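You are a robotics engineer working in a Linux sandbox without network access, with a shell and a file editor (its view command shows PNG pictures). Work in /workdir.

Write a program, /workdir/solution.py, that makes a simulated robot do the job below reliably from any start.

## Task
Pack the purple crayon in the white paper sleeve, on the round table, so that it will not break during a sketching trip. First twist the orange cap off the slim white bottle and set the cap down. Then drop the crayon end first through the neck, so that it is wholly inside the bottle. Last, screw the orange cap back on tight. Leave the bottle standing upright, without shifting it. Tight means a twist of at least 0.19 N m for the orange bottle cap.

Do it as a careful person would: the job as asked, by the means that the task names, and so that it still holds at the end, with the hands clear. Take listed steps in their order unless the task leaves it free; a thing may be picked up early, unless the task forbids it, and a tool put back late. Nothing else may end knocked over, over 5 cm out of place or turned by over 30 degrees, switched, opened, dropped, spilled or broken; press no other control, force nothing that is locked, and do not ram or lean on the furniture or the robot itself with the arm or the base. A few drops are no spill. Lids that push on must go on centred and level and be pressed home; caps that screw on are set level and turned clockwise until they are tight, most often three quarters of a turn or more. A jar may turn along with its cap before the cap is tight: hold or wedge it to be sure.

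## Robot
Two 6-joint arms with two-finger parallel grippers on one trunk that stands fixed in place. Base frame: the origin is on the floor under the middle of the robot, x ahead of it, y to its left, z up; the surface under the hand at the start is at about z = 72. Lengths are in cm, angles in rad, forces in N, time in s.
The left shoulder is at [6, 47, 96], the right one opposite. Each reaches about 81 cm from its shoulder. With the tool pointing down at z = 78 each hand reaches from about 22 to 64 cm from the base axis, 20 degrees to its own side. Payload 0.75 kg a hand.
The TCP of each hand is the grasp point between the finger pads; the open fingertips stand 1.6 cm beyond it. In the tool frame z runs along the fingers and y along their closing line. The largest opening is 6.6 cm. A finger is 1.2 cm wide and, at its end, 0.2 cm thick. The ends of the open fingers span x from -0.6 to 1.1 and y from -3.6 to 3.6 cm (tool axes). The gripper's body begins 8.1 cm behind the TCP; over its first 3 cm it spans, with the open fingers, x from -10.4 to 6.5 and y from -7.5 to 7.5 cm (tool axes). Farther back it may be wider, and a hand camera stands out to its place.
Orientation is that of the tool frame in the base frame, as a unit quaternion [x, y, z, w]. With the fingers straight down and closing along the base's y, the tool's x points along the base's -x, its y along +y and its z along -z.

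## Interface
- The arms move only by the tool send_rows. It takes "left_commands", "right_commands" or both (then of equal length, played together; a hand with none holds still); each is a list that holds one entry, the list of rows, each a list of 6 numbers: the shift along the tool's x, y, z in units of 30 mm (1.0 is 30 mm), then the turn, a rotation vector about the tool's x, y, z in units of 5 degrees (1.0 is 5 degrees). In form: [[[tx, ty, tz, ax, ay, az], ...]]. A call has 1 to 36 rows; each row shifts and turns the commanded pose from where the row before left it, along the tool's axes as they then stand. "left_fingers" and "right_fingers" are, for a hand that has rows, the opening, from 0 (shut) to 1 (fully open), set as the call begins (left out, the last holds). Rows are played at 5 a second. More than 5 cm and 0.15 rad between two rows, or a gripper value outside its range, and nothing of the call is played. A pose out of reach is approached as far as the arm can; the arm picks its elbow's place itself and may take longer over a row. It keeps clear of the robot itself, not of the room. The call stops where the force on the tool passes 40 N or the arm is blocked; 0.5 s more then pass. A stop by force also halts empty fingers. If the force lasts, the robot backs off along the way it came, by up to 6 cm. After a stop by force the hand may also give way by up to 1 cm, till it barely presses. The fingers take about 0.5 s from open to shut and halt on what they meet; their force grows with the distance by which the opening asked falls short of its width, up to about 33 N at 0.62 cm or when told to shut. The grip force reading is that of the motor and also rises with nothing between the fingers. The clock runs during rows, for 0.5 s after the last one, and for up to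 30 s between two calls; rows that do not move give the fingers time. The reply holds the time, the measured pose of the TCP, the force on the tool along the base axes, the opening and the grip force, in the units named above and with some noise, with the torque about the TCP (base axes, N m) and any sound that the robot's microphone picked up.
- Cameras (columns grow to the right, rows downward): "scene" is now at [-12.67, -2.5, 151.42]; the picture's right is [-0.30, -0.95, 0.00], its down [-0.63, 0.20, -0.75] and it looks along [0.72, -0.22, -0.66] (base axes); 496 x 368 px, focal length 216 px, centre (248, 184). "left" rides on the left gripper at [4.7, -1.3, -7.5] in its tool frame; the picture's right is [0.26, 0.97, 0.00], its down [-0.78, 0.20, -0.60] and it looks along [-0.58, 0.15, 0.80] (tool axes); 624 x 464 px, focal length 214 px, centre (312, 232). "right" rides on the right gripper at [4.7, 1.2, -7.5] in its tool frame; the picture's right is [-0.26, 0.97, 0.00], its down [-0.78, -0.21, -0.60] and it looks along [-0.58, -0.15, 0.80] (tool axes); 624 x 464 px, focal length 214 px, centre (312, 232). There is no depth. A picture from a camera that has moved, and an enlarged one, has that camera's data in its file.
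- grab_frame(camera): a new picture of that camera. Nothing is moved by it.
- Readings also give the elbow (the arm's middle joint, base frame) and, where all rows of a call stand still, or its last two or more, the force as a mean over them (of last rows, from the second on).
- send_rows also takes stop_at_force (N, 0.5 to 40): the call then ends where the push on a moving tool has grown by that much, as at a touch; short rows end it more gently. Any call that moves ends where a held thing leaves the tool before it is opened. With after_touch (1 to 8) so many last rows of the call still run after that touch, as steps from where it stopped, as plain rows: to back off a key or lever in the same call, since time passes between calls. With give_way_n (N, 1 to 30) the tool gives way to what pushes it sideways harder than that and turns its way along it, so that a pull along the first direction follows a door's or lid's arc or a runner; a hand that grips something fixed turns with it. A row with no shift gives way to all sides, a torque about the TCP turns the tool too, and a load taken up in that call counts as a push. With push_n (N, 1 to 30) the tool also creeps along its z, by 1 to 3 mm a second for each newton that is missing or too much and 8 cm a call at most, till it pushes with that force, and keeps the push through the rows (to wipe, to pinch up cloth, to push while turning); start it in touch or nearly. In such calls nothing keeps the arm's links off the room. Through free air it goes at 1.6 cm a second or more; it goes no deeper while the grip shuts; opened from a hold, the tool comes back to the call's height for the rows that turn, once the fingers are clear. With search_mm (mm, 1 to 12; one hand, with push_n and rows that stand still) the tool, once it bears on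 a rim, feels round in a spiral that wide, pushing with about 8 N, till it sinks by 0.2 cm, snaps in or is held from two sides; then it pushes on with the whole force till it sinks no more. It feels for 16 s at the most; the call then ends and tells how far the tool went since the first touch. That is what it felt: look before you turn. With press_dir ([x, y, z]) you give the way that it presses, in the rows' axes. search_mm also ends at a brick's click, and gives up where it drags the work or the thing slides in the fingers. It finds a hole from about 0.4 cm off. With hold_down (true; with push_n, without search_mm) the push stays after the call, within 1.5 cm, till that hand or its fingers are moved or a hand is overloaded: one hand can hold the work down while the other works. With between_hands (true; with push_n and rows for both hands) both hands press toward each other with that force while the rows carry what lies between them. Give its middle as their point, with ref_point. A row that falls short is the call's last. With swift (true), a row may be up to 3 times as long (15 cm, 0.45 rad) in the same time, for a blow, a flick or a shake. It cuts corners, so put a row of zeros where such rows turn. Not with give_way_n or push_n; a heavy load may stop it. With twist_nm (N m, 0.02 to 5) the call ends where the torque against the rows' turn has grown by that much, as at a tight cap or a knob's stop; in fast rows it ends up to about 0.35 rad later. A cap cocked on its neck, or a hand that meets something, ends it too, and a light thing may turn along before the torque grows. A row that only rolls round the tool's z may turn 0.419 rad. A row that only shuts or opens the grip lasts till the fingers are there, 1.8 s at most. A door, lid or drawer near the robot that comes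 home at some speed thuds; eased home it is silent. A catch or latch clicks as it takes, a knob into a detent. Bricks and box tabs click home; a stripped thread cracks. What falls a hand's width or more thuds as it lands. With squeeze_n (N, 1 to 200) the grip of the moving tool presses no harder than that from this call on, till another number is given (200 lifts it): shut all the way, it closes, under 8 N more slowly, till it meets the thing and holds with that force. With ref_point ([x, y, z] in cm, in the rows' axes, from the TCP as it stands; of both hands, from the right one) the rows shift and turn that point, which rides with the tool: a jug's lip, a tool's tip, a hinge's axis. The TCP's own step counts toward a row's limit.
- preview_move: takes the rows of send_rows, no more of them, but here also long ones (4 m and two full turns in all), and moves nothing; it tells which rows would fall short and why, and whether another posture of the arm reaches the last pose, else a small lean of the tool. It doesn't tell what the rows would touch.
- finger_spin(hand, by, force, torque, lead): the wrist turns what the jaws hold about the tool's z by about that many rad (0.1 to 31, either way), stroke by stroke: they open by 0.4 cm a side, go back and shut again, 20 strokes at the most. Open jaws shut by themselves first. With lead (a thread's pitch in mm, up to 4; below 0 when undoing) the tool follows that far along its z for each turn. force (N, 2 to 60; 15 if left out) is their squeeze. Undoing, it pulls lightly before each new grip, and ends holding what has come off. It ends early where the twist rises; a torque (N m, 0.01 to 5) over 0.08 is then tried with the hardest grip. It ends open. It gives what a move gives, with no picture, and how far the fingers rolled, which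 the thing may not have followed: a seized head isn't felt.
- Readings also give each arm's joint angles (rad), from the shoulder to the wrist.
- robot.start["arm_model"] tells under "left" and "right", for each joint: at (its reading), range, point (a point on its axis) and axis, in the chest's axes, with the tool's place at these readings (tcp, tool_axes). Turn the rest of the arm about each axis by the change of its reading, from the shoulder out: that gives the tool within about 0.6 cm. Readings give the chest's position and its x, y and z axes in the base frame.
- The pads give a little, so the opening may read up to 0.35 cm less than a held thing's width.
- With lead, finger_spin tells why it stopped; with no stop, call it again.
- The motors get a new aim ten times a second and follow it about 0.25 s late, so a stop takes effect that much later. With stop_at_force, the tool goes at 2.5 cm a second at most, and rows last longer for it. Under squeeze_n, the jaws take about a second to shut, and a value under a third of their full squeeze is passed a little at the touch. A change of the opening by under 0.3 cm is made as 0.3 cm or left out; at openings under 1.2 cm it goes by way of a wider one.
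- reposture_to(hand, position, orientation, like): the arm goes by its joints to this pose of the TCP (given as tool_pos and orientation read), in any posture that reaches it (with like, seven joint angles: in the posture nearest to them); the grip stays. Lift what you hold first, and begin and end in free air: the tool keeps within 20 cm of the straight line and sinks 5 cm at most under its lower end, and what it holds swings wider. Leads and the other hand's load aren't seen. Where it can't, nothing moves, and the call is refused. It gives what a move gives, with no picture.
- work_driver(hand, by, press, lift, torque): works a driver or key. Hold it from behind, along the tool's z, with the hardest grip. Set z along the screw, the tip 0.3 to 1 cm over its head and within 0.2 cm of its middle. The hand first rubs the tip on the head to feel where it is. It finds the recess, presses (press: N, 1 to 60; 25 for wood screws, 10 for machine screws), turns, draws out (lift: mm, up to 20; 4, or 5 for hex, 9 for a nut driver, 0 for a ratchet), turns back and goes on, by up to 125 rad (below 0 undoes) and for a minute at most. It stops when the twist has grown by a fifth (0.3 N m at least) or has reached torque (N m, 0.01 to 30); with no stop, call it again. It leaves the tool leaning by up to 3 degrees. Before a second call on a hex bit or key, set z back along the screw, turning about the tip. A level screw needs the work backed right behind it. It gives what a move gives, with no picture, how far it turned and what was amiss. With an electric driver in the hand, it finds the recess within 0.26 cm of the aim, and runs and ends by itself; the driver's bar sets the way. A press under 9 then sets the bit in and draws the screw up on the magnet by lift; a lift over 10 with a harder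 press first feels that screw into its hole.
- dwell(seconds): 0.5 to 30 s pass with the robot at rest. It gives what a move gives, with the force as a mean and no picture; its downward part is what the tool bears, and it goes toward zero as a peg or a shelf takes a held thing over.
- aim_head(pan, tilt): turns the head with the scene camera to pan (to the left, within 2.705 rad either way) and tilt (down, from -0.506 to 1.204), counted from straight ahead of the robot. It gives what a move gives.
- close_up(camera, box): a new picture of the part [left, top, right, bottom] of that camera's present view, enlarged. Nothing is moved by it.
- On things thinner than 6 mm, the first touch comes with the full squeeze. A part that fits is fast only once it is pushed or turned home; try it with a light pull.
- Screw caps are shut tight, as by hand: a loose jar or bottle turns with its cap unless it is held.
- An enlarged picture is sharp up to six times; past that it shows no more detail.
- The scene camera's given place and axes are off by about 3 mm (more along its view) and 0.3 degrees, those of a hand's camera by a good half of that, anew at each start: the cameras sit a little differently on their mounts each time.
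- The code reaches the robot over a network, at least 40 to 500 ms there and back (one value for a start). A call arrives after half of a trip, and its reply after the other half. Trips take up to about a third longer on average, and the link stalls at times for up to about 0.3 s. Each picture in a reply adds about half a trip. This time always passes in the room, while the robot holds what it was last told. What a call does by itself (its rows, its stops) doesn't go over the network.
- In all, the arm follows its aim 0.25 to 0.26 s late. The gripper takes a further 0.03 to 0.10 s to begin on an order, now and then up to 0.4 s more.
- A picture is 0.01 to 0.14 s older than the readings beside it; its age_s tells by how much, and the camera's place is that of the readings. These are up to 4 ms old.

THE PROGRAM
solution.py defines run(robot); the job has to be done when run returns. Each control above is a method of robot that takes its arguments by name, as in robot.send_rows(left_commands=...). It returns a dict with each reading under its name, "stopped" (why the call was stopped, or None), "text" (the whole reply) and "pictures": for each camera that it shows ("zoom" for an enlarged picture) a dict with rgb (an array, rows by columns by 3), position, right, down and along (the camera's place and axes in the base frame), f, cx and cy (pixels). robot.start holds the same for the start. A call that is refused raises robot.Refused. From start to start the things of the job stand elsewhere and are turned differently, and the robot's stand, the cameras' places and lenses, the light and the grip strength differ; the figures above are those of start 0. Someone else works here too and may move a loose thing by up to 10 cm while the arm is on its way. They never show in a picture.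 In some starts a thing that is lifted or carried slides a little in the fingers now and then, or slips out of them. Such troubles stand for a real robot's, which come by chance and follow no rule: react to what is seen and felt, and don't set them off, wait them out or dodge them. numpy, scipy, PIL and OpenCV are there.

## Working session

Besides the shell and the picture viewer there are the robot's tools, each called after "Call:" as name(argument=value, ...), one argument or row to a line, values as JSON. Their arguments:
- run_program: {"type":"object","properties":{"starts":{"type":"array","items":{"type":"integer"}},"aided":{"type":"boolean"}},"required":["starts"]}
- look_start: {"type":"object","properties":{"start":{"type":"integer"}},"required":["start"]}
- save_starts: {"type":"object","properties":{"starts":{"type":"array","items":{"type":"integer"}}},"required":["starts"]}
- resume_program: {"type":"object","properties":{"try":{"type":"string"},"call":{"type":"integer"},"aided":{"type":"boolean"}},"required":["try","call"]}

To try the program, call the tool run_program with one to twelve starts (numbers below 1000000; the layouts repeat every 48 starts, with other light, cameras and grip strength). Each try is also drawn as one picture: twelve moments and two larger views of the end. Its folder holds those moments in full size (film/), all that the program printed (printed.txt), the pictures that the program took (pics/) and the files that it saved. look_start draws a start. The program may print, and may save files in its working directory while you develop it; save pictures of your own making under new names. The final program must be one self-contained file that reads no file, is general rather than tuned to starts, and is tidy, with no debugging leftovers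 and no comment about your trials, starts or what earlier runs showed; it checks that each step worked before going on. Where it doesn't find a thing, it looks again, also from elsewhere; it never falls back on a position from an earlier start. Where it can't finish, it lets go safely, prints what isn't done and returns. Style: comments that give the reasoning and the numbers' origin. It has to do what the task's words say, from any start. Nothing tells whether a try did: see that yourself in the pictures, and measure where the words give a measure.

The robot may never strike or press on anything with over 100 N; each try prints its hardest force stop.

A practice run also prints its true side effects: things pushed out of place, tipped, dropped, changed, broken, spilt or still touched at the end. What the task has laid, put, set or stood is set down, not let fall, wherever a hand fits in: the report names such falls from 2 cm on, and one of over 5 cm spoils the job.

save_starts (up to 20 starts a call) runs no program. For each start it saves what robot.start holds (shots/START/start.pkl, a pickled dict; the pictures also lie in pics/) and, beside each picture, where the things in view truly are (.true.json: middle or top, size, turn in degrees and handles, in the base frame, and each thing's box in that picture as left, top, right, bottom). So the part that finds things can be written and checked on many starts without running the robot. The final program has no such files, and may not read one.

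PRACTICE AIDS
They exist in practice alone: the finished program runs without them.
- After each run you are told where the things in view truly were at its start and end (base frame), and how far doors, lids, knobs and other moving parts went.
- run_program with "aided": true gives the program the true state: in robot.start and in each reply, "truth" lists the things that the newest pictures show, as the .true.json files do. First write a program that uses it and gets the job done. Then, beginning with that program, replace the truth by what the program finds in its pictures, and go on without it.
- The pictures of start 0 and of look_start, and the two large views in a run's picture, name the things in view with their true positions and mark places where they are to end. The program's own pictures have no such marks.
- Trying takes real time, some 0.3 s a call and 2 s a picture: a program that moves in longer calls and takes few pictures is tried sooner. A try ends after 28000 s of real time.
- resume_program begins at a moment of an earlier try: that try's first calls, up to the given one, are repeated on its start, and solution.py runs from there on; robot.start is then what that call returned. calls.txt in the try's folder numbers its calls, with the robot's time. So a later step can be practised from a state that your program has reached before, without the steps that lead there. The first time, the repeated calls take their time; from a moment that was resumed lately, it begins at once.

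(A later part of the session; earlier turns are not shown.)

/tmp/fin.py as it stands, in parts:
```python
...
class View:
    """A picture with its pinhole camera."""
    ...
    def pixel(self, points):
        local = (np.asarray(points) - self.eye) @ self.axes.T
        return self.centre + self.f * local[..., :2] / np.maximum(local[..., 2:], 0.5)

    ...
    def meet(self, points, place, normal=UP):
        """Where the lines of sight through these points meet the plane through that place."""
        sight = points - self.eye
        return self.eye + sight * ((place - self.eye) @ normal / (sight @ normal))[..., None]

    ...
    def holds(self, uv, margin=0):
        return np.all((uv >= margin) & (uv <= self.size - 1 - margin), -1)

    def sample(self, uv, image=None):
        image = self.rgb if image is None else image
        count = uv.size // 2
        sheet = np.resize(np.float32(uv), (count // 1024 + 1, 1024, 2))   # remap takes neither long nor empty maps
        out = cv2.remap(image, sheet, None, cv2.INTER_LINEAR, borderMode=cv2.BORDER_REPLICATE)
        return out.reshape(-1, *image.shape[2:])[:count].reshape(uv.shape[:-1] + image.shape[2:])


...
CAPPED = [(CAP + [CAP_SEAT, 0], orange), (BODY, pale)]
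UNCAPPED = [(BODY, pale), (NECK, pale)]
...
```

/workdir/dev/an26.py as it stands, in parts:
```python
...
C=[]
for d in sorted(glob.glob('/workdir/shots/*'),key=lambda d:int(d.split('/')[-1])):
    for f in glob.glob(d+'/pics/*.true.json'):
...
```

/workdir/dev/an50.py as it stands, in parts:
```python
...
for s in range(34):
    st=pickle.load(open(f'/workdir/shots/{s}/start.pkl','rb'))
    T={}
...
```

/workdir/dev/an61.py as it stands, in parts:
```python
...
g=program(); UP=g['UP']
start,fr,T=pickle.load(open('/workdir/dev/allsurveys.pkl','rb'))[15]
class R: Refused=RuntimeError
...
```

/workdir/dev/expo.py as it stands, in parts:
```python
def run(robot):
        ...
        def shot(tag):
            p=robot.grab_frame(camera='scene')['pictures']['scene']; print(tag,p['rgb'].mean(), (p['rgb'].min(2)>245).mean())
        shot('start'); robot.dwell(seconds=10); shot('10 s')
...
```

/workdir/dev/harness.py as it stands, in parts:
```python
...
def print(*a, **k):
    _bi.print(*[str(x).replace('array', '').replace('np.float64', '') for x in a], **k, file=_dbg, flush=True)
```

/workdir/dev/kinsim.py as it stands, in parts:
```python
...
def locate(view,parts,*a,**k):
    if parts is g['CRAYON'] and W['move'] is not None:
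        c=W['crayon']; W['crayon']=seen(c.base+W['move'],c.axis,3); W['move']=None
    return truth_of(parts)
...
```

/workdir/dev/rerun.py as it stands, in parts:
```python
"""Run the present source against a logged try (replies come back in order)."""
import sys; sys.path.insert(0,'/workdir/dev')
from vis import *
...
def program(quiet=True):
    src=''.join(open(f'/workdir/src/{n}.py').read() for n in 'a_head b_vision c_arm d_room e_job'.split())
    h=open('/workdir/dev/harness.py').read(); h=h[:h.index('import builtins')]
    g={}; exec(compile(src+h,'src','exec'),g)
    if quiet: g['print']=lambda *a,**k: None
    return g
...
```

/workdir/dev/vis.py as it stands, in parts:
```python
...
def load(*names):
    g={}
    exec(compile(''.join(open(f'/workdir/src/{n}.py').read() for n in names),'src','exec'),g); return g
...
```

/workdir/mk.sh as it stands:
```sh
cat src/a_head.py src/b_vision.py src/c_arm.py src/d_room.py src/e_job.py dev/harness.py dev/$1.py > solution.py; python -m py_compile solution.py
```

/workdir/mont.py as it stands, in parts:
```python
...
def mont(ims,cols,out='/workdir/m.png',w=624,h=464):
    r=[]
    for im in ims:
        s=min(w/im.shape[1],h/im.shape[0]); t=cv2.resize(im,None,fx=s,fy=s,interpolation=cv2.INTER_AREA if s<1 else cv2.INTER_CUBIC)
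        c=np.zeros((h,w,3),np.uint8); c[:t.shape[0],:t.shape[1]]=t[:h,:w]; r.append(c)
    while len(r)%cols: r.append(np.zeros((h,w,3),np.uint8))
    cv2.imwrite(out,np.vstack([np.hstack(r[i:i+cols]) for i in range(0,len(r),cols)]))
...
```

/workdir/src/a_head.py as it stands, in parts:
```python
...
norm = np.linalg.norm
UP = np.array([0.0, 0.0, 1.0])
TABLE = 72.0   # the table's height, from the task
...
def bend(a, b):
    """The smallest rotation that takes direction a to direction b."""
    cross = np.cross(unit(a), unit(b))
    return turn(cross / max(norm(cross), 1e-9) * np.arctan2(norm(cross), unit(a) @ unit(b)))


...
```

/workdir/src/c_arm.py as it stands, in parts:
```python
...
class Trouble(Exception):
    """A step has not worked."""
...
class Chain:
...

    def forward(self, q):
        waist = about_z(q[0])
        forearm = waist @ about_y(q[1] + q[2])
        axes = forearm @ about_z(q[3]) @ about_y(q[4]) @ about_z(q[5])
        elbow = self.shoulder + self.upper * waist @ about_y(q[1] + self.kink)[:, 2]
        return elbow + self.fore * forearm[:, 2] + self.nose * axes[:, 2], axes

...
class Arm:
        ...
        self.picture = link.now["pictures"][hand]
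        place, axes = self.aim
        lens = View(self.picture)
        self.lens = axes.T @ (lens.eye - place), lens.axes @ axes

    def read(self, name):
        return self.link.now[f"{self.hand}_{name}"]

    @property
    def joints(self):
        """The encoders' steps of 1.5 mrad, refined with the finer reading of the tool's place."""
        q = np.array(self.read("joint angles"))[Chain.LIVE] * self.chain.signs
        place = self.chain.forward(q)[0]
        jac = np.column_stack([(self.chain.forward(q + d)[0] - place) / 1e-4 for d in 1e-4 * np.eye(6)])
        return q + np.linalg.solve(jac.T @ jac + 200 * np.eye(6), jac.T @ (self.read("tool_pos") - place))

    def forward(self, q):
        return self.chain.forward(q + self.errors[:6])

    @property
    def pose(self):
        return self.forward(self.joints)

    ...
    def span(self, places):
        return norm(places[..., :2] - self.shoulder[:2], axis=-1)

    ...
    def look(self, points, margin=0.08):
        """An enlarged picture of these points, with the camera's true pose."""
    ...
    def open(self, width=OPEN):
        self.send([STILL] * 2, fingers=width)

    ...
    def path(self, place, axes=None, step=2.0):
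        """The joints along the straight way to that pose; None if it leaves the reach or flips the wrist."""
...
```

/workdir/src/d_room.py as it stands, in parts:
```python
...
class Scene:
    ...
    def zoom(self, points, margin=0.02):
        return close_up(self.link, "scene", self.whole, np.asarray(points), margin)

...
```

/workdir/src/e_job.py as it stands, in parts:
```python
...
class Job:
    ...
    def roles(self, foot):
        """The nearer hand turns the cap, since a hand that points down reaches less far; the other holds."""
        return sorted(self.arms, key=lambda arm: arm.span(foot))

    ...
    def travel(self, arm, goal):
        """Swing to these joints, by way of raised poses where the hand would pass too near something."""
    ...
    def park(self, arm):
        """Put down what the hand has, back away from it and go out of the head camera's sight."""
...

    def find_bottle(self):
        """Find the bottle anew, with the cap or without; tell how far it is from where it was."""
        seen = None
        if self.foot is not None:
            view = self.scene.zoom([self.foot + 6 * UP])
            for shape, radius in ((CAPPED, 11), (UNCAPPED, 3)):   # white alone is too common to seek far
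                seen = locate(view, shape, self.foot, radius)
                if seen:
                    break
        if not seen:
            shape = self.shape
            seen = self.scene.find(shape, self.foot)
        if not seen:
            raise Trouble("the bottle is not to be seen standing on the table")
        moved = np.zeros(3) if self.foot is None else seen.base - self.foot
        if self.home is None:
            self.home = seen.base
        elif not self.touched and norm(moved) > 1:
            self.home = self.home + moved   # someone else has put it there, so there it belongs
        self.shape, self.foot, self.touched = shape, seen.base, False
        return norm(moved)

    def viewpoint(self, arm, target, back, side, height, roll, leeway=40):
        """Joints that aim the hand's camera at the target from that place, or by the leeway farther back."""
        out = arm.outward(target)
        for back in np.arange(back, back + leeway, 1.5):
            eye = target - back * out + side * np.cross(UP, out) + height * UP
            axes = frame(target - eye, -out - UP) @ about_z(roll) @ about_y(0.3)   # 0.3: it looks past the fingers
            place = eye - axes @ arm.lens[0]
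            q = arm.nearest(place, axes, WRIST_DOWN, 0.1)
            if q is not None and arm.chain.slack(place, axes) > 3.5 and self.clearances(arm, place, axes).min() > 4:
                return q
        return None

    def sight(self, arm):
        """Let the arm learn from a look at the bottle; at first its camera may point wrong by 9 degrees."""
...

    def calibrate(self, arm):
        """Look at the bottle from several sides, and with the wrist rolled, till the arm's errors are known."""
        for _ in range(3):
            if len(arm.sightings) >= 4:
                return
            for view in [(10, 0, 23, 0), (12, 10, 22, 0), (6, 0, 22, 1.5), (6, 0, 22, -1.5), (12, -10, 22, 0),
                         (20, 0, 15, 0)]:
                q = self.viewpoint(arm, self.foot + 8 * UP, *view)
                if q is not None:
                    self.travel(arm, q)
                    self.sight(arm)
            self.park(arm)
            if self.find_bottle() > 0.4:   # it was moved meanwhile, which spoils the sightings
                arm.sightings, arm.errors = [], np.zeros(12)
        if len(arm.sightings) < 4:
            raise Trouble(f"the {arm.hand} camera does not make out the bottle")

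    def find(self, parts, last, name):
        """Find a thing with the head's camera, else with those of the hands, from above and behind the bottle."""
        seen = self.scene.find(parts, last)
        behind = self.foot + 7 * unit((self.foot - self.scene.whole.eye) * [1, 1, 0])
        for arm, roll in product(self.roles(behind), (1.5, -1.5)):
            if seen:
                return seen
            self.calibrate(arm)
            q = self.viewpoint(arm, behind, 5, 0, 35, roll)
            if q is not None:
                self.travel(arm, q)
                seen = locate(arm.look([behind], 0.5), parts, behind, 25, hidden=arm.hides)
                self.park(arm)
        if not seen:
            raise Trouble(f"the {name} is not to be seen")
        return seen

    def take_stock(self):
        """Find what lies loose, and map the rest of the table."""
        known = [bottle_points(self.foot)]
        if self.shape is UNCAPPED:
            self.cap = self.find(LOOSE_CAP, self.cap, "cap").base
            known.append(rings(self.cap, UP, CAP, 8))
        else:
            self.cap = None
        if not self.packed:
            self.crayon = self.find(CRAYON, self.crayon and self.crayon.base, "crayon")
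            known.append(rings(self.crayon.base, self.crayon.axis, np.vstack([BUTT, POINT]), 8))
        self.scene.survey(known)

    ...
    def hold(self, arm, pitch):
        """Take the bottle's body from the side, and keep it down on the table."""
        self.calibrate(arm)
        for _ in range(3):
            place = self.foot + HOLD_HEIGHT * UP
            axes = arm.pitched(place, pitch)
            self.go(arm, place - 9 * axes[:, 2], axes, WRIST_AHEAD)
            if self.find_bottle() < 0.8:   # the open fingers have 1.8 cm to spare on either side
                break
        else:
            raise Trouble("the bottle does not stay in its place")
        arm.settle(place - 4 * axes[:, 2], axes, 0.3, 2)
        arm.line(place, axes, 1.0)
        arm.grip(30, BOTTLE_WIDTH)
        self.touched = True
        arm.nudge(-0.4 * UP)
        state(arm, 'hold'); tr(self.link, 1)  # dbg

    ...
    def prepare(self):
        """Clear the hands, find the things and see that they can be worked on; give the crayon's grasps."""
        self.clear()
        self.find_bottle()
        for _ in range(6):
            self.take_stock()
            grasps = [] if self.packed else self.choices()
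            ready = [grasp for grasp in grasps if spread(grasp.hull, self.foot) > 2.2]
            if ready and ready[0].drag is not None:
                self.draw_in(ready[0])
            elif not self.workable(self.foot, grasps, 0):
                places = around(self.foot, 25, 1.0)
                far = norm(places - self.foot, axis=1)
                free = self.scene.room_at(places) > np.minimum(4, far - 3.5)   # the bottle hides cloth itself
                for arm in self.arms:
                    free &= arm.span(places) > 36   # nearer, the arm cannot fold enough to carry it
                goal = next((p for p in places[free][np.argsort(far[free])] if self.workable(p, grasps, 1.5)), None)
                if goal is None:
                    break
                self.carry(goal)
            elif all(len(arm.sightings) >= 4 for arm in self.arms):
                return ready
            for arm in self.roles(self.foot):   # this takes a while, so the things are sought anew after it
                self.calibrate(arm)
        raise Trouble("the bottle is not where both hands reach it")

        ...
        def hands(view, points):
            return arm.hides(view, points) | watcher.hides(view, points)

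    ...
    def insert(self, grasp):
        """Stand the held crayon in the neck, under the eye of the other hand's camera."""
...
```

View /workdir/m2.png

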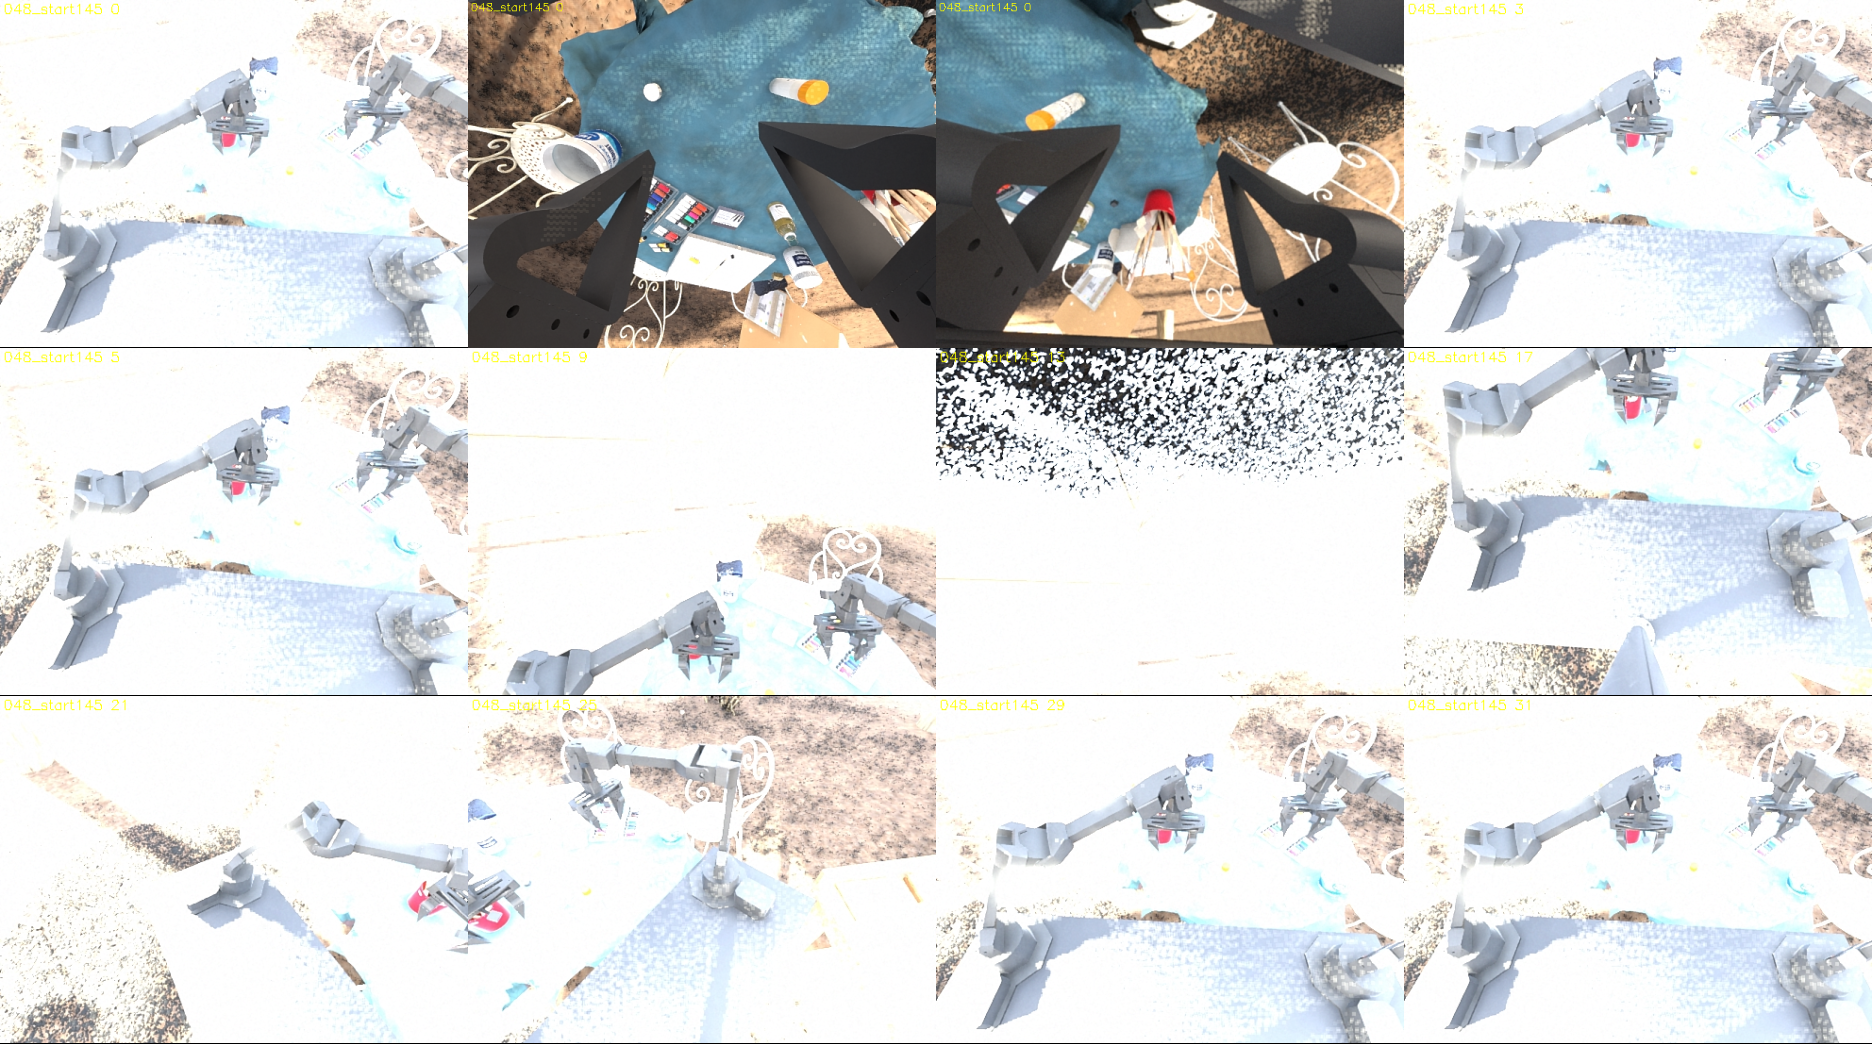

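View /workdir/m.png

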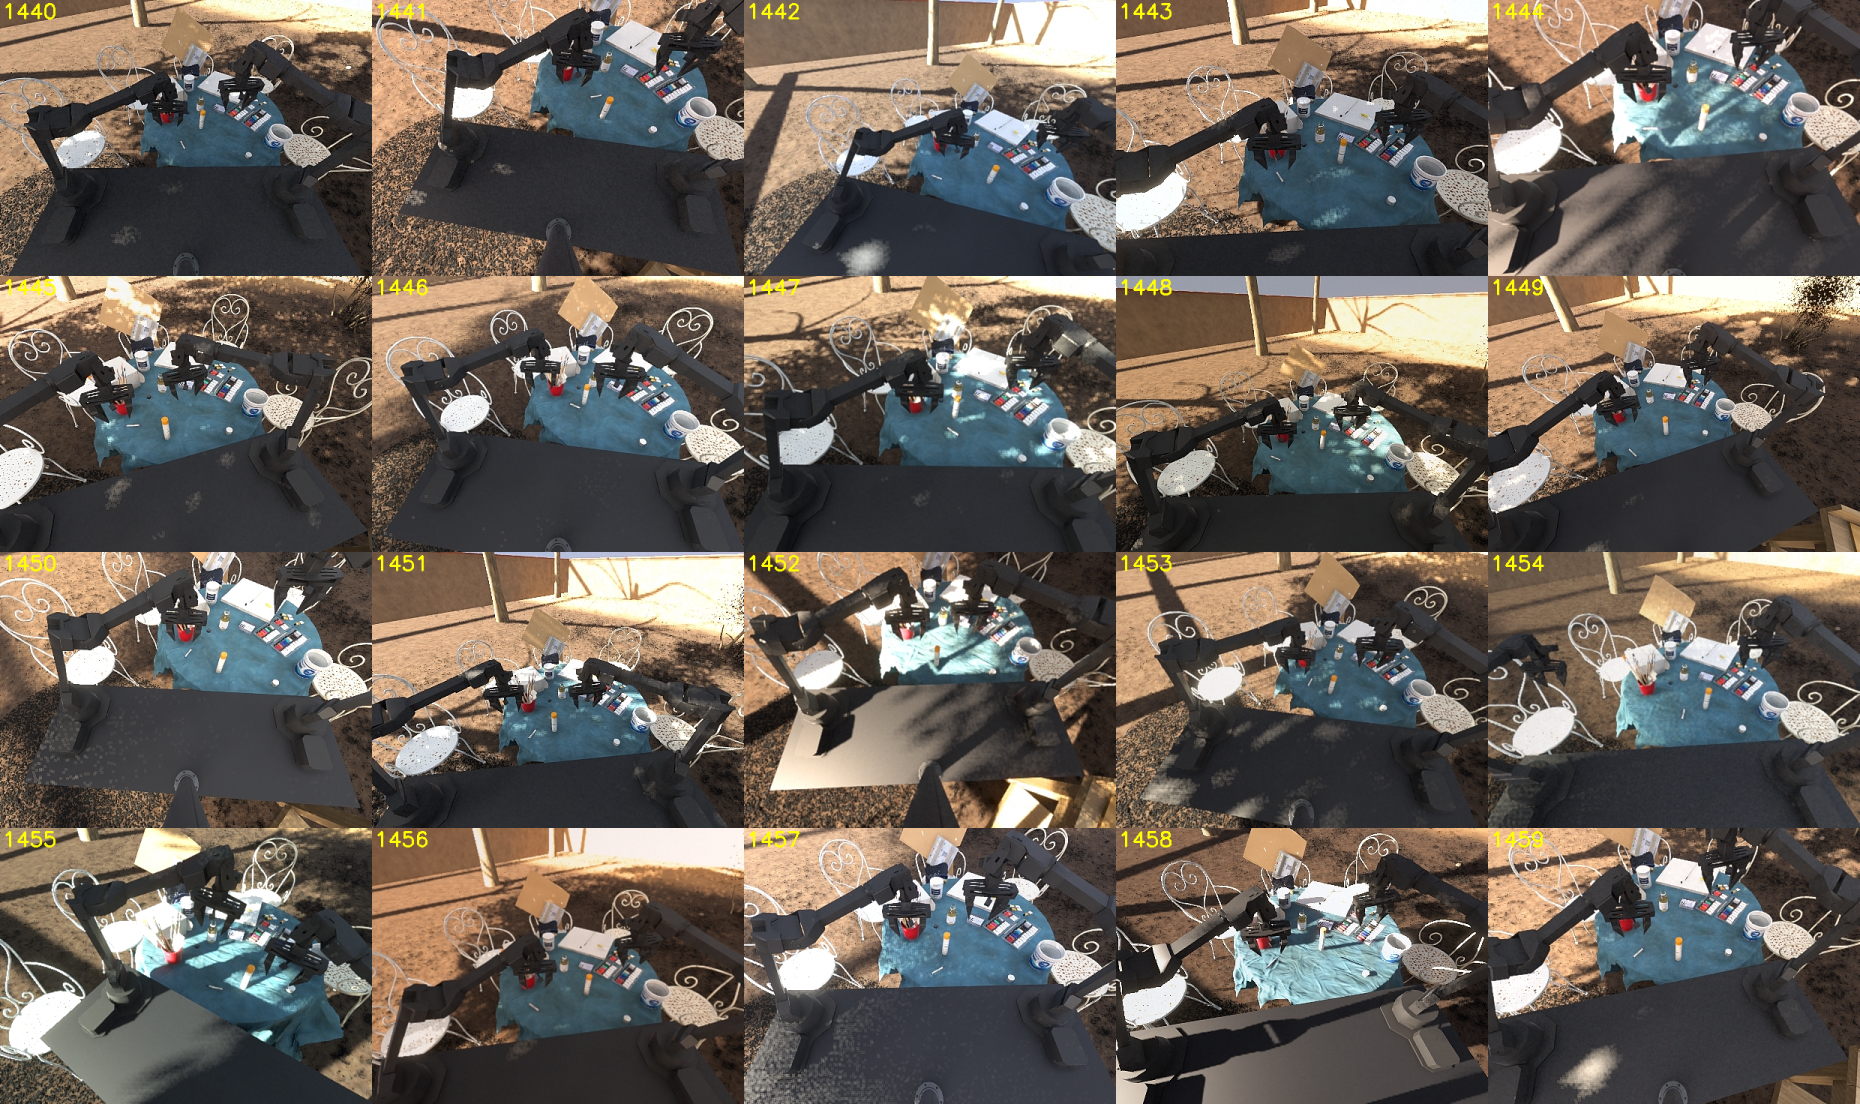

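Call:
save_starts(
  starts=[1460,1461,1462,1463,1464,1465,1466,1467,1468,1469,1470,1471,1472,1473,1488,1489,1490,1491,1492,1493],
)

```text
shots/1460: start.pkl, pics/000_scene.true.json, pics/000_right.true.json, pics/000_left.true.json
shots/1461: start.pkl, pics/000_scene.true.json, pics/000_right.true.json, pics/000_left.true.json
shots/1462: start.pkl, pics/000_scene.true.json, pics/000_right.true.json, pics/000_left.true.json
shots/1463: start.pkl, pics/000_scene.true.json, pics/000_right.true.json, pics/000_left.true.json
shots/1464: start.pkl, pics/000_scene.true.json, pics/000_right.true.json, pics/000_left.true.json
shots/1465: start.pkl, pics/000_scene.true.json, pics/000_right.true.json, pics/000_left.true.json
shots/1466: start.pkl, pics/000_scene.true.json, pics/000_right.true.json, pics/000_left.true.json
shots/1467: start.pkl, pics/000_scene.true.json, pics/000_right.true.json, pics/000_left.true.json
shots/1468: start.pkl, pics/000_scene.true.json, pics/000_right.true.json, pics/000_left.true.json
shots/1469: start.pkl, pics/000_scene.true.json, pics/000_right.true.json, pics/000_left.true.json
shots/1470: start.pkl, pics/000_scene.true.json, pics/000_right.true.json, pics/000_left.true.json
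shots/1471: start.pkl, pics/000_scene.true.json, pics/000_right.true.json, pics/000_left.true.json
shots/1472: start.pkl, pics/000_scene.true.json, pics/000_right.true.json, pics/000_left.true.json
shots/1473: start.pkl, pics/000_scene.true.json, pics/000_right.true.json, pics/000_left.true.json
shots/1488: start.pkl, pics/000_scene.true.json, pics/000_right.true.json, pics/000_left.true.json
shots/1489: start.pkl, pics/000_scene.true.json, pics/000_right.true.json, pics/000_left.true.json
shots/1490: start.pkl, pics/000_scene.true.json, pics/000_right.true.json, pics/000_left.true.json
shots/1491: start.pkl, pics/000_scene.true.json, pics/000_right.true.json, pics/000_left.true.json
shots/1492: start.pkl, pics/000_scene.true.json, pics/000_right.true.json, pics/000_left.true.json
shots/1493: start.pkl, pics/000_scene.true.json, pics/000_right.true.json, pics/000_left.true.json
```

Call:
save_starts(
  starts=[1494,1495,1496,1497,1498,1499,1500,1501,1502,1503,1504,1505,1506,1507,1508,1509,1510,1511,1512,1513],
)

```text
shots/1494: start.pkl, pics/000_scene.true.json, pics/000_right.true.json, pics/000_left.true.json
shots/1495: start.pkl, pics/000_scene.true.json, pics/000_right.true.json, pics/000_left.true.json
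shots/1496: start.pkl, pics/000_scene.true.json, pics/000_right.true.json, pics/000_left.true.json
shots/1497: start.pkl, pics/000_scene.true.json, pics/000_right.true.json, pics/000_left.true.json
shots/1498: start.pkl, pics/000_scene.true.json, pics/000_right.true.json, pics/000_left.true.json
shots/1499: start.pkl, pics/000_scene.true.json, pics/000_right.true.json, pics/000_left.true.json
shots/1500: start.pkl, pics/000_scene.true.json, pics/000_right.true.json, pics/000_left.true.json
shots/1501: start.pkl, pics/000_scene.true.json, pics/000_right.true.json, pics/000_left.true.json
shots/1502: start.pkl, pics/000_scene.true.json, pics/000_right.true.json, pics/000_left.true.json
shots/1503: start.pkl, pics/000_scene.true.json, pics/000_right.true.json, pics/000_left.true.json
shots/1504: start.pkl, pics/000_scene.true.json, pics/000_right.true.json, pics/000_left.true.json
shots/1505: start.pkl, pics/000_scene.true.json, pics/000_right.true.json, pics/000_left.true.json
shots/1506: start.pkl, pics/000_scene.true.json, pics/000_right.true.json, pics/000_left.true.json
shots/1507: start.pkl, pics/000_scene.true.json, pics/000_right.true.json, pics/000_left.true.json
shots/1508: start.pkl, pics/000_scene.true.json, pics/000_right.true.json, pics/000_left.true.json
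shots/1509: start.pkl, pics/000_scene.true.json, pics/000_right.true.json, pics/000_left.true.json
shots/1510: start.pkl, pics/000_scene.true.json, pics/000_right.true.json, pics/000_left.true.json
shots/1511: start.pkl, pics/000_scene.true.json, pics/000_right.true.json, pics/000_left.true.json
shots/1512: start.pkl, pics/000_scene.true.json, pics/000_right.true.json, pics/000_left.true.json
shots/1513: start.pkl, pics/000_scene.true.json, pics/000_right.true.json, pics/000_left.true.json
```

Call:
save_starts(
  starts=[1514,1515,1516,1517,1518,1519,1520,1521,1536,1537,1538,1539,1540,1541,1542,1543,1544,1545,1546,1547],
)

```text
shots/1514: start.pkl, pics/000_scene.true.json, pics/000_right.true.json, pics/000_left.true.json
shots/1515: start.pkl, pics/000_scene.true.json, pics/000_right.true.json, pics/000_left.true.json
shots/1516: start.pkl, pics/000_scene.true.json, pics/000_right.true.json, pics/000_left.true.json
shots/1517: start.pkl, pics/000_scene.true.json, pics/000_right.true.json, pics/000_left.true.json
shots/1518: start.pkl, pics/000_scene.true.json, pics/000_right.true.json, pics/000_left.true.json
shots/1519: start.pkl, pics/000_scene.true.json, pics/000_right.true.json, pics/000_left.true.json
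shots/1520: start.pkl, pics/000_scene.true.json, pics/000_right.true.json, pics/000_left.true.json
shots/1521: start.pkl, pics/000_scene.true.json, pics/000_right.true.json, pics/000_left.true.json
shots/1536: start.pkl, pics/000_scene.true.json, pics/000_right.true.json, pics/000_left.true.json
shots/1537: start.pkl, pics/000_scene.true.json, pics/000_right.true.json, pics/000_left.true.json
shots/1538: start.pkl, pics/000_scene.true.json, pics/000_right.true.json, pics/000_left.true.json
shots/1539: start.pkl, pics/000_scene.true.json, pics/000_right.true.json, pics/000_left.true.json
shots/1540: start.pkl, pics/000_scene.true.json, pics/000_right.true.json, pics/000_left.true.json
shots/1541: start.pkl, pics/000_scene.true.json, pics/000_right.true.json, pics/000_left.true.json
shots/1542: start.pkl, pics/000_scene.true.json, pics/000_right.true.json, pics/000_left.true.json
shots/1543: start.pkl, pics/000_scene.true.json, pics/000_right.true.json, pics/000_left.true.json
shots/1544: start.pkl, pics/000_scene.true.json, pics/000_right.true.json, pics/000_left.true.json
shots/1545: start.pkl, pics/000_scene.true.json, pics/000_right.true.json, pics/000_left.true.json
shots/1546: start.pkl, pics/000_scene.true.json, pics/000_right.true.json, pics/000_left.true.json
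shots/1547: start.pkl, pics/000_scene.true.json, pics/000_right.true.json, pics/000_left.true.json
```

Call:
save_starts(
  starts=[1548,1549,1550,1551,1552,1553,1554,1555,1556,1557,1558,1559,1560,1561,1562,1563,1564,1565,1566,1567],
)

```text
shots/1548: start.pkl, pics/000_scene.true.json, pics/000_right.true.json, pics/000_left.true.json
shots/1549: start.pkl, pics/000_scene.true.json, pics/000_right.true.json, pics/000_left.true.json
shots/1550: start.pkl, pics/000_scene.true.json, pics/000_right.true.json, pics/000_left.true.json
shots/1551: start.pkl, pics/000_scene.true.json, pics/000_right.true.json, pics/000_left.true.json
shots/1552: start.pkl, pics/000_scene.true.json, pics/000_right.true.json, pics/000_left.true.json
shots/1553: start.pkl, pics/000_scene.true.json, pics/000_right.true.json, pics/000_left.true.json
shots/1554: start.pkl, pics/000_scene.true.json, pics/000_right.true.json, pics/000_left.true.json
shots/1555: start.pkl, pics/000_scene.true.json, pics/000_right.true.json, pics/000_left.true.json
shots/1556: start.pkl, pics/000_scene.true.json, pics/000_right.true.json, pics/000_left.true.json
shots/1557: start.pkl, pics/000_scene.true.json, pics/000_right.true.json, pics/000_left.true.json
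shots/1558: start.pkl, pics/000_scene.true.json, pics/000_right.true.json, pics/000_left.true.json
shots/1559: start.pkl, pics/000_scene.true.json, pics/000_right.true.json, pics/000_left.true.json
shots/1560: start.pkl, pics/000_scene.true.json, pics/000_right.true.json, pics/000_left.true.json
shots/1561: start.pkl, pics/000_scene.true.json, pics/000_right.true.json, pics/000_left.true.json
shots/1562: start.pkl, pics/000_scene.true.json, pics/000_right.true.json, pics/000_left.true.json
shots/1563: start.pkl, pics/000_scene.true.json, pics/000_right.true.json, pics/000_left.true.json
shots/1564: start.pkl, pics/000_scene.true.json, pics/000_right.true.json, pics/000_left.true.json
shots/1565: start.pkl, pics/000_scene.true.json, pics/000_right.true.json, pics/000_left.true.json
shots/1566: start.pkl, pics/000_scene.true.json, pics/000_right.true.json, pics/000_left.true.json
shots/1567: start.pkl, pics/000_scene.true.json, pics/000_right.true.json, pics/000_left.true.json
```

Call:
save_starts(
  starts=[1584,1585,1586,1587,1588,1589,1590,1591,1592,1593,1594,1595,1596,1597,1598,1599,1600,1601,1602,1603],
)

```text
shots/1584: start.pkl, pics/000_scene.true.json, pics/000_right.true.json, pics/000_left.true.json
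shots/1585: start.pkl, pics/000_scene.true.json, pics/000_right.true.json, pics/000_left.true.json
shots/1586: start.pkl, pics/000_scene.true.json, pics/000_right.true.json, pics/000_left.true.json
shots/1587: start.pkl, pics/000_scene.true.json, pics/000_right.true.json, pics/000_left.true.json
shots/1588: start.pkl, pics/000_scene.true.json, pics/000_right.true.json, pics/000_left.true.json
shots/1589: start.pkl, pics/000_scene.true.json, pics/000_right.true.json, pics/000_left.true.json
shots/1590: start.pkl, pics/000_scene.true.json, pics/000_right.true.json, pics/000_left.true.json
shots/1591: start.pkl, pics/000_scene.true.json, pics/000_right.true.json, pics/000_left.true.json
shots/1592: start.pkl, pics/000_scene.true.json, pics/000_right.true.json, pics/000_left.true.json
shots/1593: start.pkl, pics/000_scene.true.json, pics/000_right.true.json, pics/000_left.true.json
shots/1594: start.pkl, pics/000_scene.true.json, pics/000_right.true.json, pics/000_left.true.json
shots/1595: start.pkl, pics/000_scene.true.json, pics/000_right.true.json, pics/000_left.true.json
shots/1596: start.pkl, pics/000_scene.true.json, pics/000_right.true.json, pics/000_left.true.json
shots/1597: start.pkl, pics/000_scene.true.json, pics/000_right.true.json, pics/000_left.true.json
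shots/1598: start.pkl, pics/000_scene.true.json, pics/000_right.true.json, pics/000_left.true.json
shots/1599: start.pkl, pics/000_scene.true.json, pics/000_right.true.json, pics/000_left.true.json
shots/1600: start.pkl, pics/000_scene.true.json, pics/000_right.true.json, pics/000_left.true.json
shots/1601: start.pkl, pics/000_scene.true.json, pics/000_right.true.json, pics/000_left.true.json
shots/1602: start.pkl, pics/000_scene.true.json, pics/000_right.true.json, pics/000_left.true.json
shots/1603: start.pkl, pics/000_scene.true.json, pics/000_right.true.json, pics/000_left.true.json
```

Call:
save_starts(
  starts=[1604,1605,1606,1607,1608,1609,1610,1611,1612,1613,1614,1615,1616,1617,1632,1633,1634,1635,1636,1637],
)

```text
shots/1604: start.pkl, pics/000_scene.true.json, pics/000_right.true.json, pics/000_left.true.json
shots/1605: start.pkl, pics/000_scene.true.json, pics/000_right.true.json, pics/000_left.true.json
shots/1606: start.pkl, pics/000_scene.true.json, pics/000_right.true.json, pics/000_left.true.json
shots/1607: start.pkl, pics/000_scene.true.json, pics/000_right.true.json, pics/000_left.true.json
shots/1608: start.pkl, pics/000_scene.true.json, pics/000_right.true.json, pics/000_left.true.json
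shots/1609: start.pkl, pics/000_scene.true.json, pics/000_right.true.json, pics/000_left.true.json
shots/1610: start.pkl, pics/000_scene.true.json, pics/000_right.true.json, pics/000_left.true.json
shots/1611: start.pkl, pics/000_scene.true.json, pics/000_right.true.json, pics/000_left.true.json
shots/1612: start.pkl, pics/000_scene.true.json, pics/000_right.true.json, pics/000_left.true.json
shots/1613: start.pkl, pics/000_scene.true.json, pics/000_right.true.json, pics/000_left.true.json
shots/1614: start.pkl, pics/000_scene.true.json, pics/000_right.true.json, pics/000_left.true.json
shots/1615: start.pkl, pics/000_scene.true.json, pics/000_right.true.json, pics/000_left.true.json
shots/1616: start.pkl, pics/000_scene.true.json, pics/000_right.true.json, pics/000_left.true.json
shots/1617: start.pkl, pics/000_scene.true.json, pics/000_right.true.json, pics/000_left.true.json
shots/1632: start.pkl, pics/000_scene.true.json, pics/000_right.true.json, pics/000_left.true.json
shots/1633: start.pkl, pics/000_scene.true.json, pics/000_right.true.json, pics/000_left.true.json
shots/1634: start.pkl, pics/000_scene.true.json, pics/000_right.true.json, pics/000_left.true.json
shots/1635: start.pkl, pics/000_scene.true.json, pics/000_right.true.json, pics/000_left.true.json
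shots/1636: start.pkl, pics/000_scene.true.json, pics/000_right.true.json, pics/000_left.true.json
shots/1637: start.pkl, pics/000_scene.true.json, pics/000_right.true.json, pics/000_left.true.json
```

```bash
cd /workdir; cat > dev/an62.py <<'EOF'
import sys; sys.path.insert(0,'/workdir/dev')
from rerun import *
import glob
g=program(); View=g['View']
starts={int(d.split('/')[-1]):pickle.load(open(d+'/start.pkl','rb')) for d in glob.glob('/workdir/shots/*')}
for n,(s,fr,T) in pickle.load(open('/workdir/dev/allsurveys.pkl','rb')).items(): starts.setdefault(n,s)
starts[145]=pickle.load(open('/workdir/runs/047_start145/log.pkl','rb'))[0][3]
rows=[]
for n,s in starts.items():
    r=[n]
    for c in ('scene','left','right'):
        v=View(s['pictures'][c]); uv=v.pixel(g['around'](np.array([42,-10,72.]),12,0.5)); col=v.sample(uv[v.holds(uv)])
        col=col[col[:,1]>col[:,0]*1.1-(col[:,0]>215)*100]
        r+=[np.median(col[:,1]) if len(col) else -1,np.mean(col.min(1)>235) if len(col) else -1]
    rows.append(r)
R=np.array(rows); np.set_printoptions(suppress=True,precision=2,linewidth=200)
print(len(R))
for k,c in enumerate(('scene','left','right')):
    print(c,'g pct',np.percentile(R[:,1+2*k],[0,1,5,50,90,95,99,100])); print(R[np.argsort(-R[:,2+2*k])[:8]][:,[0,1+2*k,2+2*k]].T)
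ims=[]
for k,c in enumerate(('scene','left','right')):
    for n in R[np.argsort(-R[:,2+2*k])[:5 if k else 10],0]:
        im=np.ascontiguousarray(starts[int(n)]['pictures'][c]['rgb'][:,:,::-1]); cv2.putText(im,f'{int(n)} {c}',(3,24),0,0.9,(0,0,255),2); ims.append(im)
mont(ims,5,w=372,h=276)
EOF
python dev/an62.py
```

```text
198
scene g pct [ 54.72  59.92  70.68  99.18 145.01 179.42 225.82 254.59]
[[ 145.      9.      1.   1452.   1633.   1489.   1444.   1493.  ]
 [ 254.59  201.2   212.35  225.64  102.71  148.68  120.27  146.5 ]
 [   0.97    0.15    0.11    0.07    0.06    0.05    0.04    0.03]]
left g pct [ 42.87  63.99  76.19 108.68 153.12 176.77 196.96 222.37]
[[   1.      9.   1508.   1497.     22.   1594.   1493.   1585.  ]
 [ 196.77  176.    195.86  194.03  155.1   142.77  154.88  145.49]
 [   0.09    0.08    0.07    0.06    0.05    0.04    0.04    0.04]]
right g pct [ 59.7   72.42  80.77 105.46 147.87 176.07 207.18 236.6 ]
[[   9.      1.   1633.   1454.     75.   1586.     32.   1457.  ]
 [ 236.6   186.97   85.47  158.18  120.23  155.82   80.98  120.36]
 [   0.35    0.11    0.03    0.03    0.03    0.02    0.01    0.01]]
```

View /workdir/m.png

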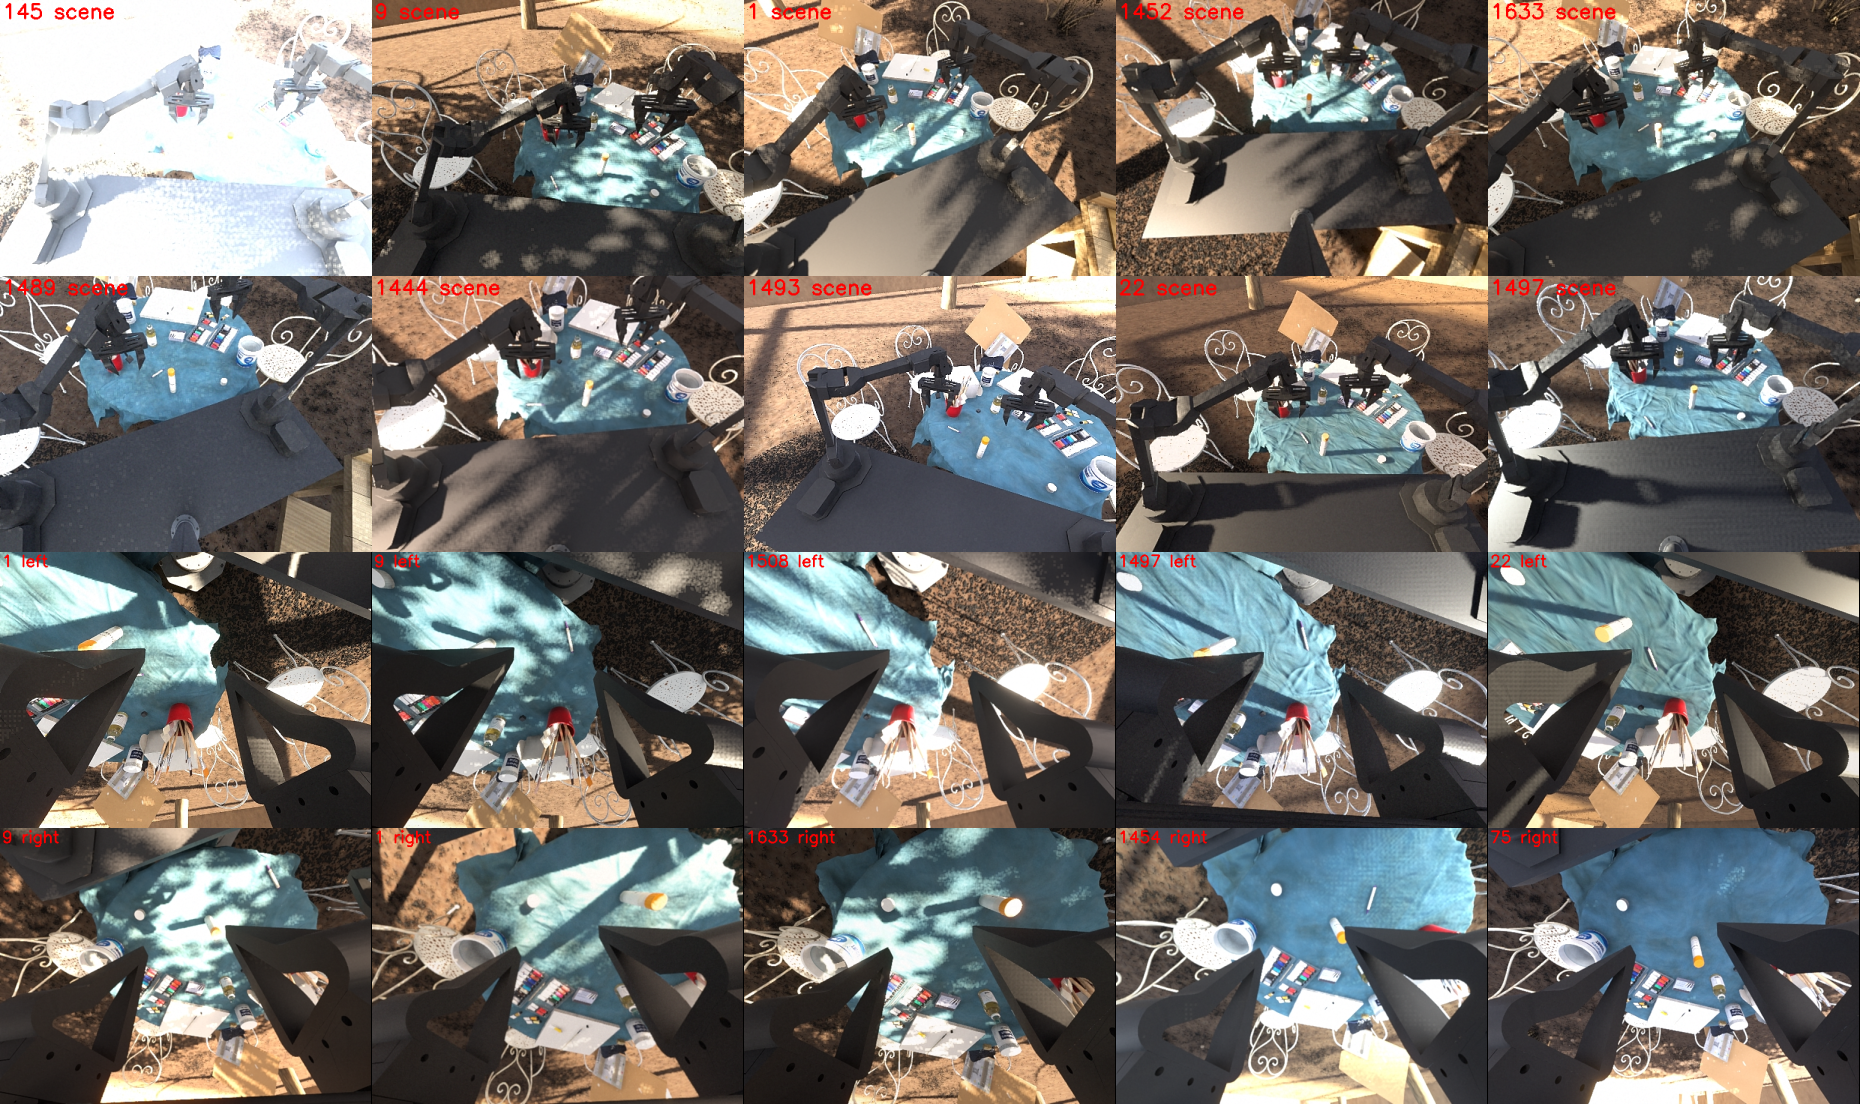

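```bash
cd /workdir && cat > dev/an63.py <<'EOF'
import sys; sys.path.insert(0,'/workdir/dev')
from rerun import *
import glob
g=program(); View,UP,norm=g['View'],g['UP'],g['norm']; out=[]
np.set_printoptions(suppress=True,precision=2,linewidth=200)
for d in sorted(glob.glob('/workdir/runs/03[3-7]*')+glob.glob('/workdir/runs/04[5-6]*')):
    try: log=pickle.load(open(d+'/log.pkl','rb'))
    except Exception: continue
    if 'truth' not in log[0][3]: continue
    T={t['name']:t for t in log[0][3]['truth']}; foot=np.array(T['empty varnish bottle']['centre'][:2]+[72.])
    i=next((i for i,e in enumerate(log) if e[0]=='close_up' and e[2]['camera']!='scene'),None)
    if i is None: continue
    v=View(log[i][3]['pictures']['zoom'])
    seen=g['locate'](v,g['CAPPED'],foot,12,2.0)
    if not seen: print(d[14:],'none'); continue
    b=v.eye+g['bend'](seen.axis,UP)@(seen.base-v.eye)
    out.append([norm((seen.base-foot)[:2]),norm((b-foot)[:2]),norm(v.meet(b,foot)-foot),g['degrees_between'](seen.axis,UP),seen.share.min()])
out=np.array(out); print(len(out)); print(np.percentile(out,[0,50,90,100],axis=0))
EOF
python dev/an63.py
```

```text
34
[[0.13 0.01 0.05 0.52 0.72]
 [1.16 0.28 0.28 2.18 1.  ]
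 [1.71 0.69 0.69 3.81 1.  ]
 [2.95 0.98 0.94 7.01 1.  ]]
```

```bash
cd /workdir && python - <<'EOF'
p='src/e_job.py'; s=open(p).read()
old=s[s.index("    def find_bottle(self):"):s.index("    def viewpoint(self")]
new='''    def note_bottle(self, shape, seen):
        """Take note of how and where the bottle is seen; tell how far that is from where it was."""
        moved = np.zeros(3) if self.foot is None else seen.base - self.foot
        if self.home is None:
            self.home = seen.base
        elif not self.touched and norm(moved) > 1:
            self.home = self.home + moved   # someone else has put it there, so there it belongs
        self.shape, self.foot, self.touched = shape, seen.base, False
        return norm(moved)

    def glance(self):
        """Seek the bottle with the head's camera, with the cap or without; tell how far it has moved, if it is seen."""
        if self.foot is not None:
            view = self.scene.zoom([self.foot + 6 * UP])
            for shape, radius in ((CAPPED, 11), (UNCAPPED, 3)):   # white alone is too common to seek far
                seen = locate(view, shape, self.foot, radius)
                if seen:
                    return self.note_bottle(shape, seen)
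        seen = self.scene.find(self.shape, self.foot)
        return seen and self.note_bottle(self.shape, seen)

    def find_bottle(self):
        """Find the bottle anew, with the head's camera or else with those of the hands."""
        if self.glance() is None:
            self.note_bottle(*self.look_about([CAPPED, UNCAPPED], self.foot, "bottle"))

'''
s=s.replace(old,new)
old=s[s.index("    def calibrate(self, arm):"):s.index("    def take_stock(self):")]
new='''    def calibrate(self, arm):
        """Look at the bottle from several sides, and with the wrist rolled, till the arm's errors are known."""
        for _ in range(3):
            if arm.calibrated:
                return
            for view in [(10, 0, 23, 0), (12, 10, 22, 0), (6, 0, 22, 1.5), (6, 0, 22, -1.5), (12, -10, 22, 0),
                         (20, 0, 15, 0)]:
                q = self.viewpoint(arm, self.foot + 8 * UP, *view)
                if q is not None:
                    self.travel(arm, q)
                    self.sight(arm)
            self.park(arm)
            if (self.glance() or 0) > 0.4:   # it was moved meanwhile, which spoils the sightings
                arm.sightings, arm.errors = [], np.zeros(12)
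        if not arm.calibrated:
            raise Trouble(f"the {arm.hand} camera does not make out the bottle")

    def look_about(self, shapes, last, name):
        """Seek a thing with the hands' cameras, where it was last and over the table's halves; give shape and pose."""
        targets = [last, self.scene.MIDDLE - (0, 14, 0), self.scene.MIDDLE + (0, 14, 0)]
        for target, (back, roll) in product(targets[last is None:], ((20, 0), (5, 1.5))):   # aslant, then steeply
            arm = min(self.arms, key=lambda arm: (not arm.calibrated, arm.span(target)))
            q = self.viewpoint(arm, target + 5 * UP, back, 0, 31, roll)   # higher than the brushes
            if q is None:
                continue
            self.travel(arm, q)
            view = arm.look([target + 5 * UP], 0.5)
            found = [locate(view, shape, target, 22, 0.01 if arm.calibrated else 2, arm.hides) for shape in shapes]
            self.park(arm)
            for shape, seen in zip(shapes, found):
                if seen and not arm.calibrated:   # the bottle stands upright, which tells how far the camera leans
                    level = view.eye + bend(seen.axis, UP) @ (seen.base - view.eye)
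                    seen = seen._replace(base=view.meet(level, TABLE * UP))
                if seen:
                    return shape, seen
        raise Trouble(f"the {name} is not to be seen")

    def find(self, parts, last, name):
        """Find a small thing with the head's camera, or else with those of the hands."""
        seen = self.scene.find(parts, last)
        if not seen:
            self.calibrate(self.roles(self.foot)[0])
            seen = self.look_about([parts], last, name)[1]
        return seen

'''
s=s.replace(old,new)
s=s.replace("            if self.find_bottle() < 0.8:   #","            if (self.glance() or 0) < 0.8:   #")
s=s.replace("all(len(arm.sightings) >= 4 for arm in self.arms)","all(arm.calibrated for arm in self.arms)")
open(p,'w').write(s)
p='src/c_arm.py'; s=open(p).read()
s=s.replace('''    def forward(self, q):
        return self.chain.forward(q + self.errors[:6])
''','''    @property
    def calibrated(self):
        return len(self.sightings) >= 4

    def forward(self, q):
        return self.chain.forward(q + self.errors[:6])
''')
open(p,'w').write(s)
EOF
sh mk.sh full; awk 'length>120' src/*.py | grep -v '# dbg$'
```

```text
(no output)
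```

Call:
run_program(
  starts=[145],
  aided=true,
)

```text
start 145: the program ran to its end; ended at 51 s after 135 calls; force stops 0; side effects: none; picture: runs/056_start145/film.png
truly, at the start (base frame, cm): empty varnish bottle middle [38.5, -16.3, 79.5], turned 172.0 degrees; crayon middle [53.0, -12.5, 72.4], turned -70.0 degrees; orange bottle cap middle [38.5, -16.3, 86.6], turned 172.0 degrees; white bottle cap middle [33.5, -43.6, 73.1], turned -135.0 degrees; water tub middle [43.3, -62.5, 78.2], turned -153.0 degrees; paint tube middle [58.1, -52.1, 72.7], turned 130.0 degrees; tube cap middle [61.8, -49.0, 73.1], turned 130.0 degrees; narrow white paintbrush middle [65.7, 7.6, 79.2], turned -157.0 degrees
truly, at the end (base frame, cm): empty varnish bottle middle [38.5, -16.3, 79.5], turned 172.0 degrees; crayon middle [53.0, -12.5, 72.4], turned -70.0 degrees; orange bottle cap middle [38.5, -16.3, 86.6], turned 172.0 degrees; white bottle cap middle [33.5, -43.6, 73.1], turned -135.0 degrees; water tub middle [43.3, -62.5, 78.2], turned -153.0 degrees
```

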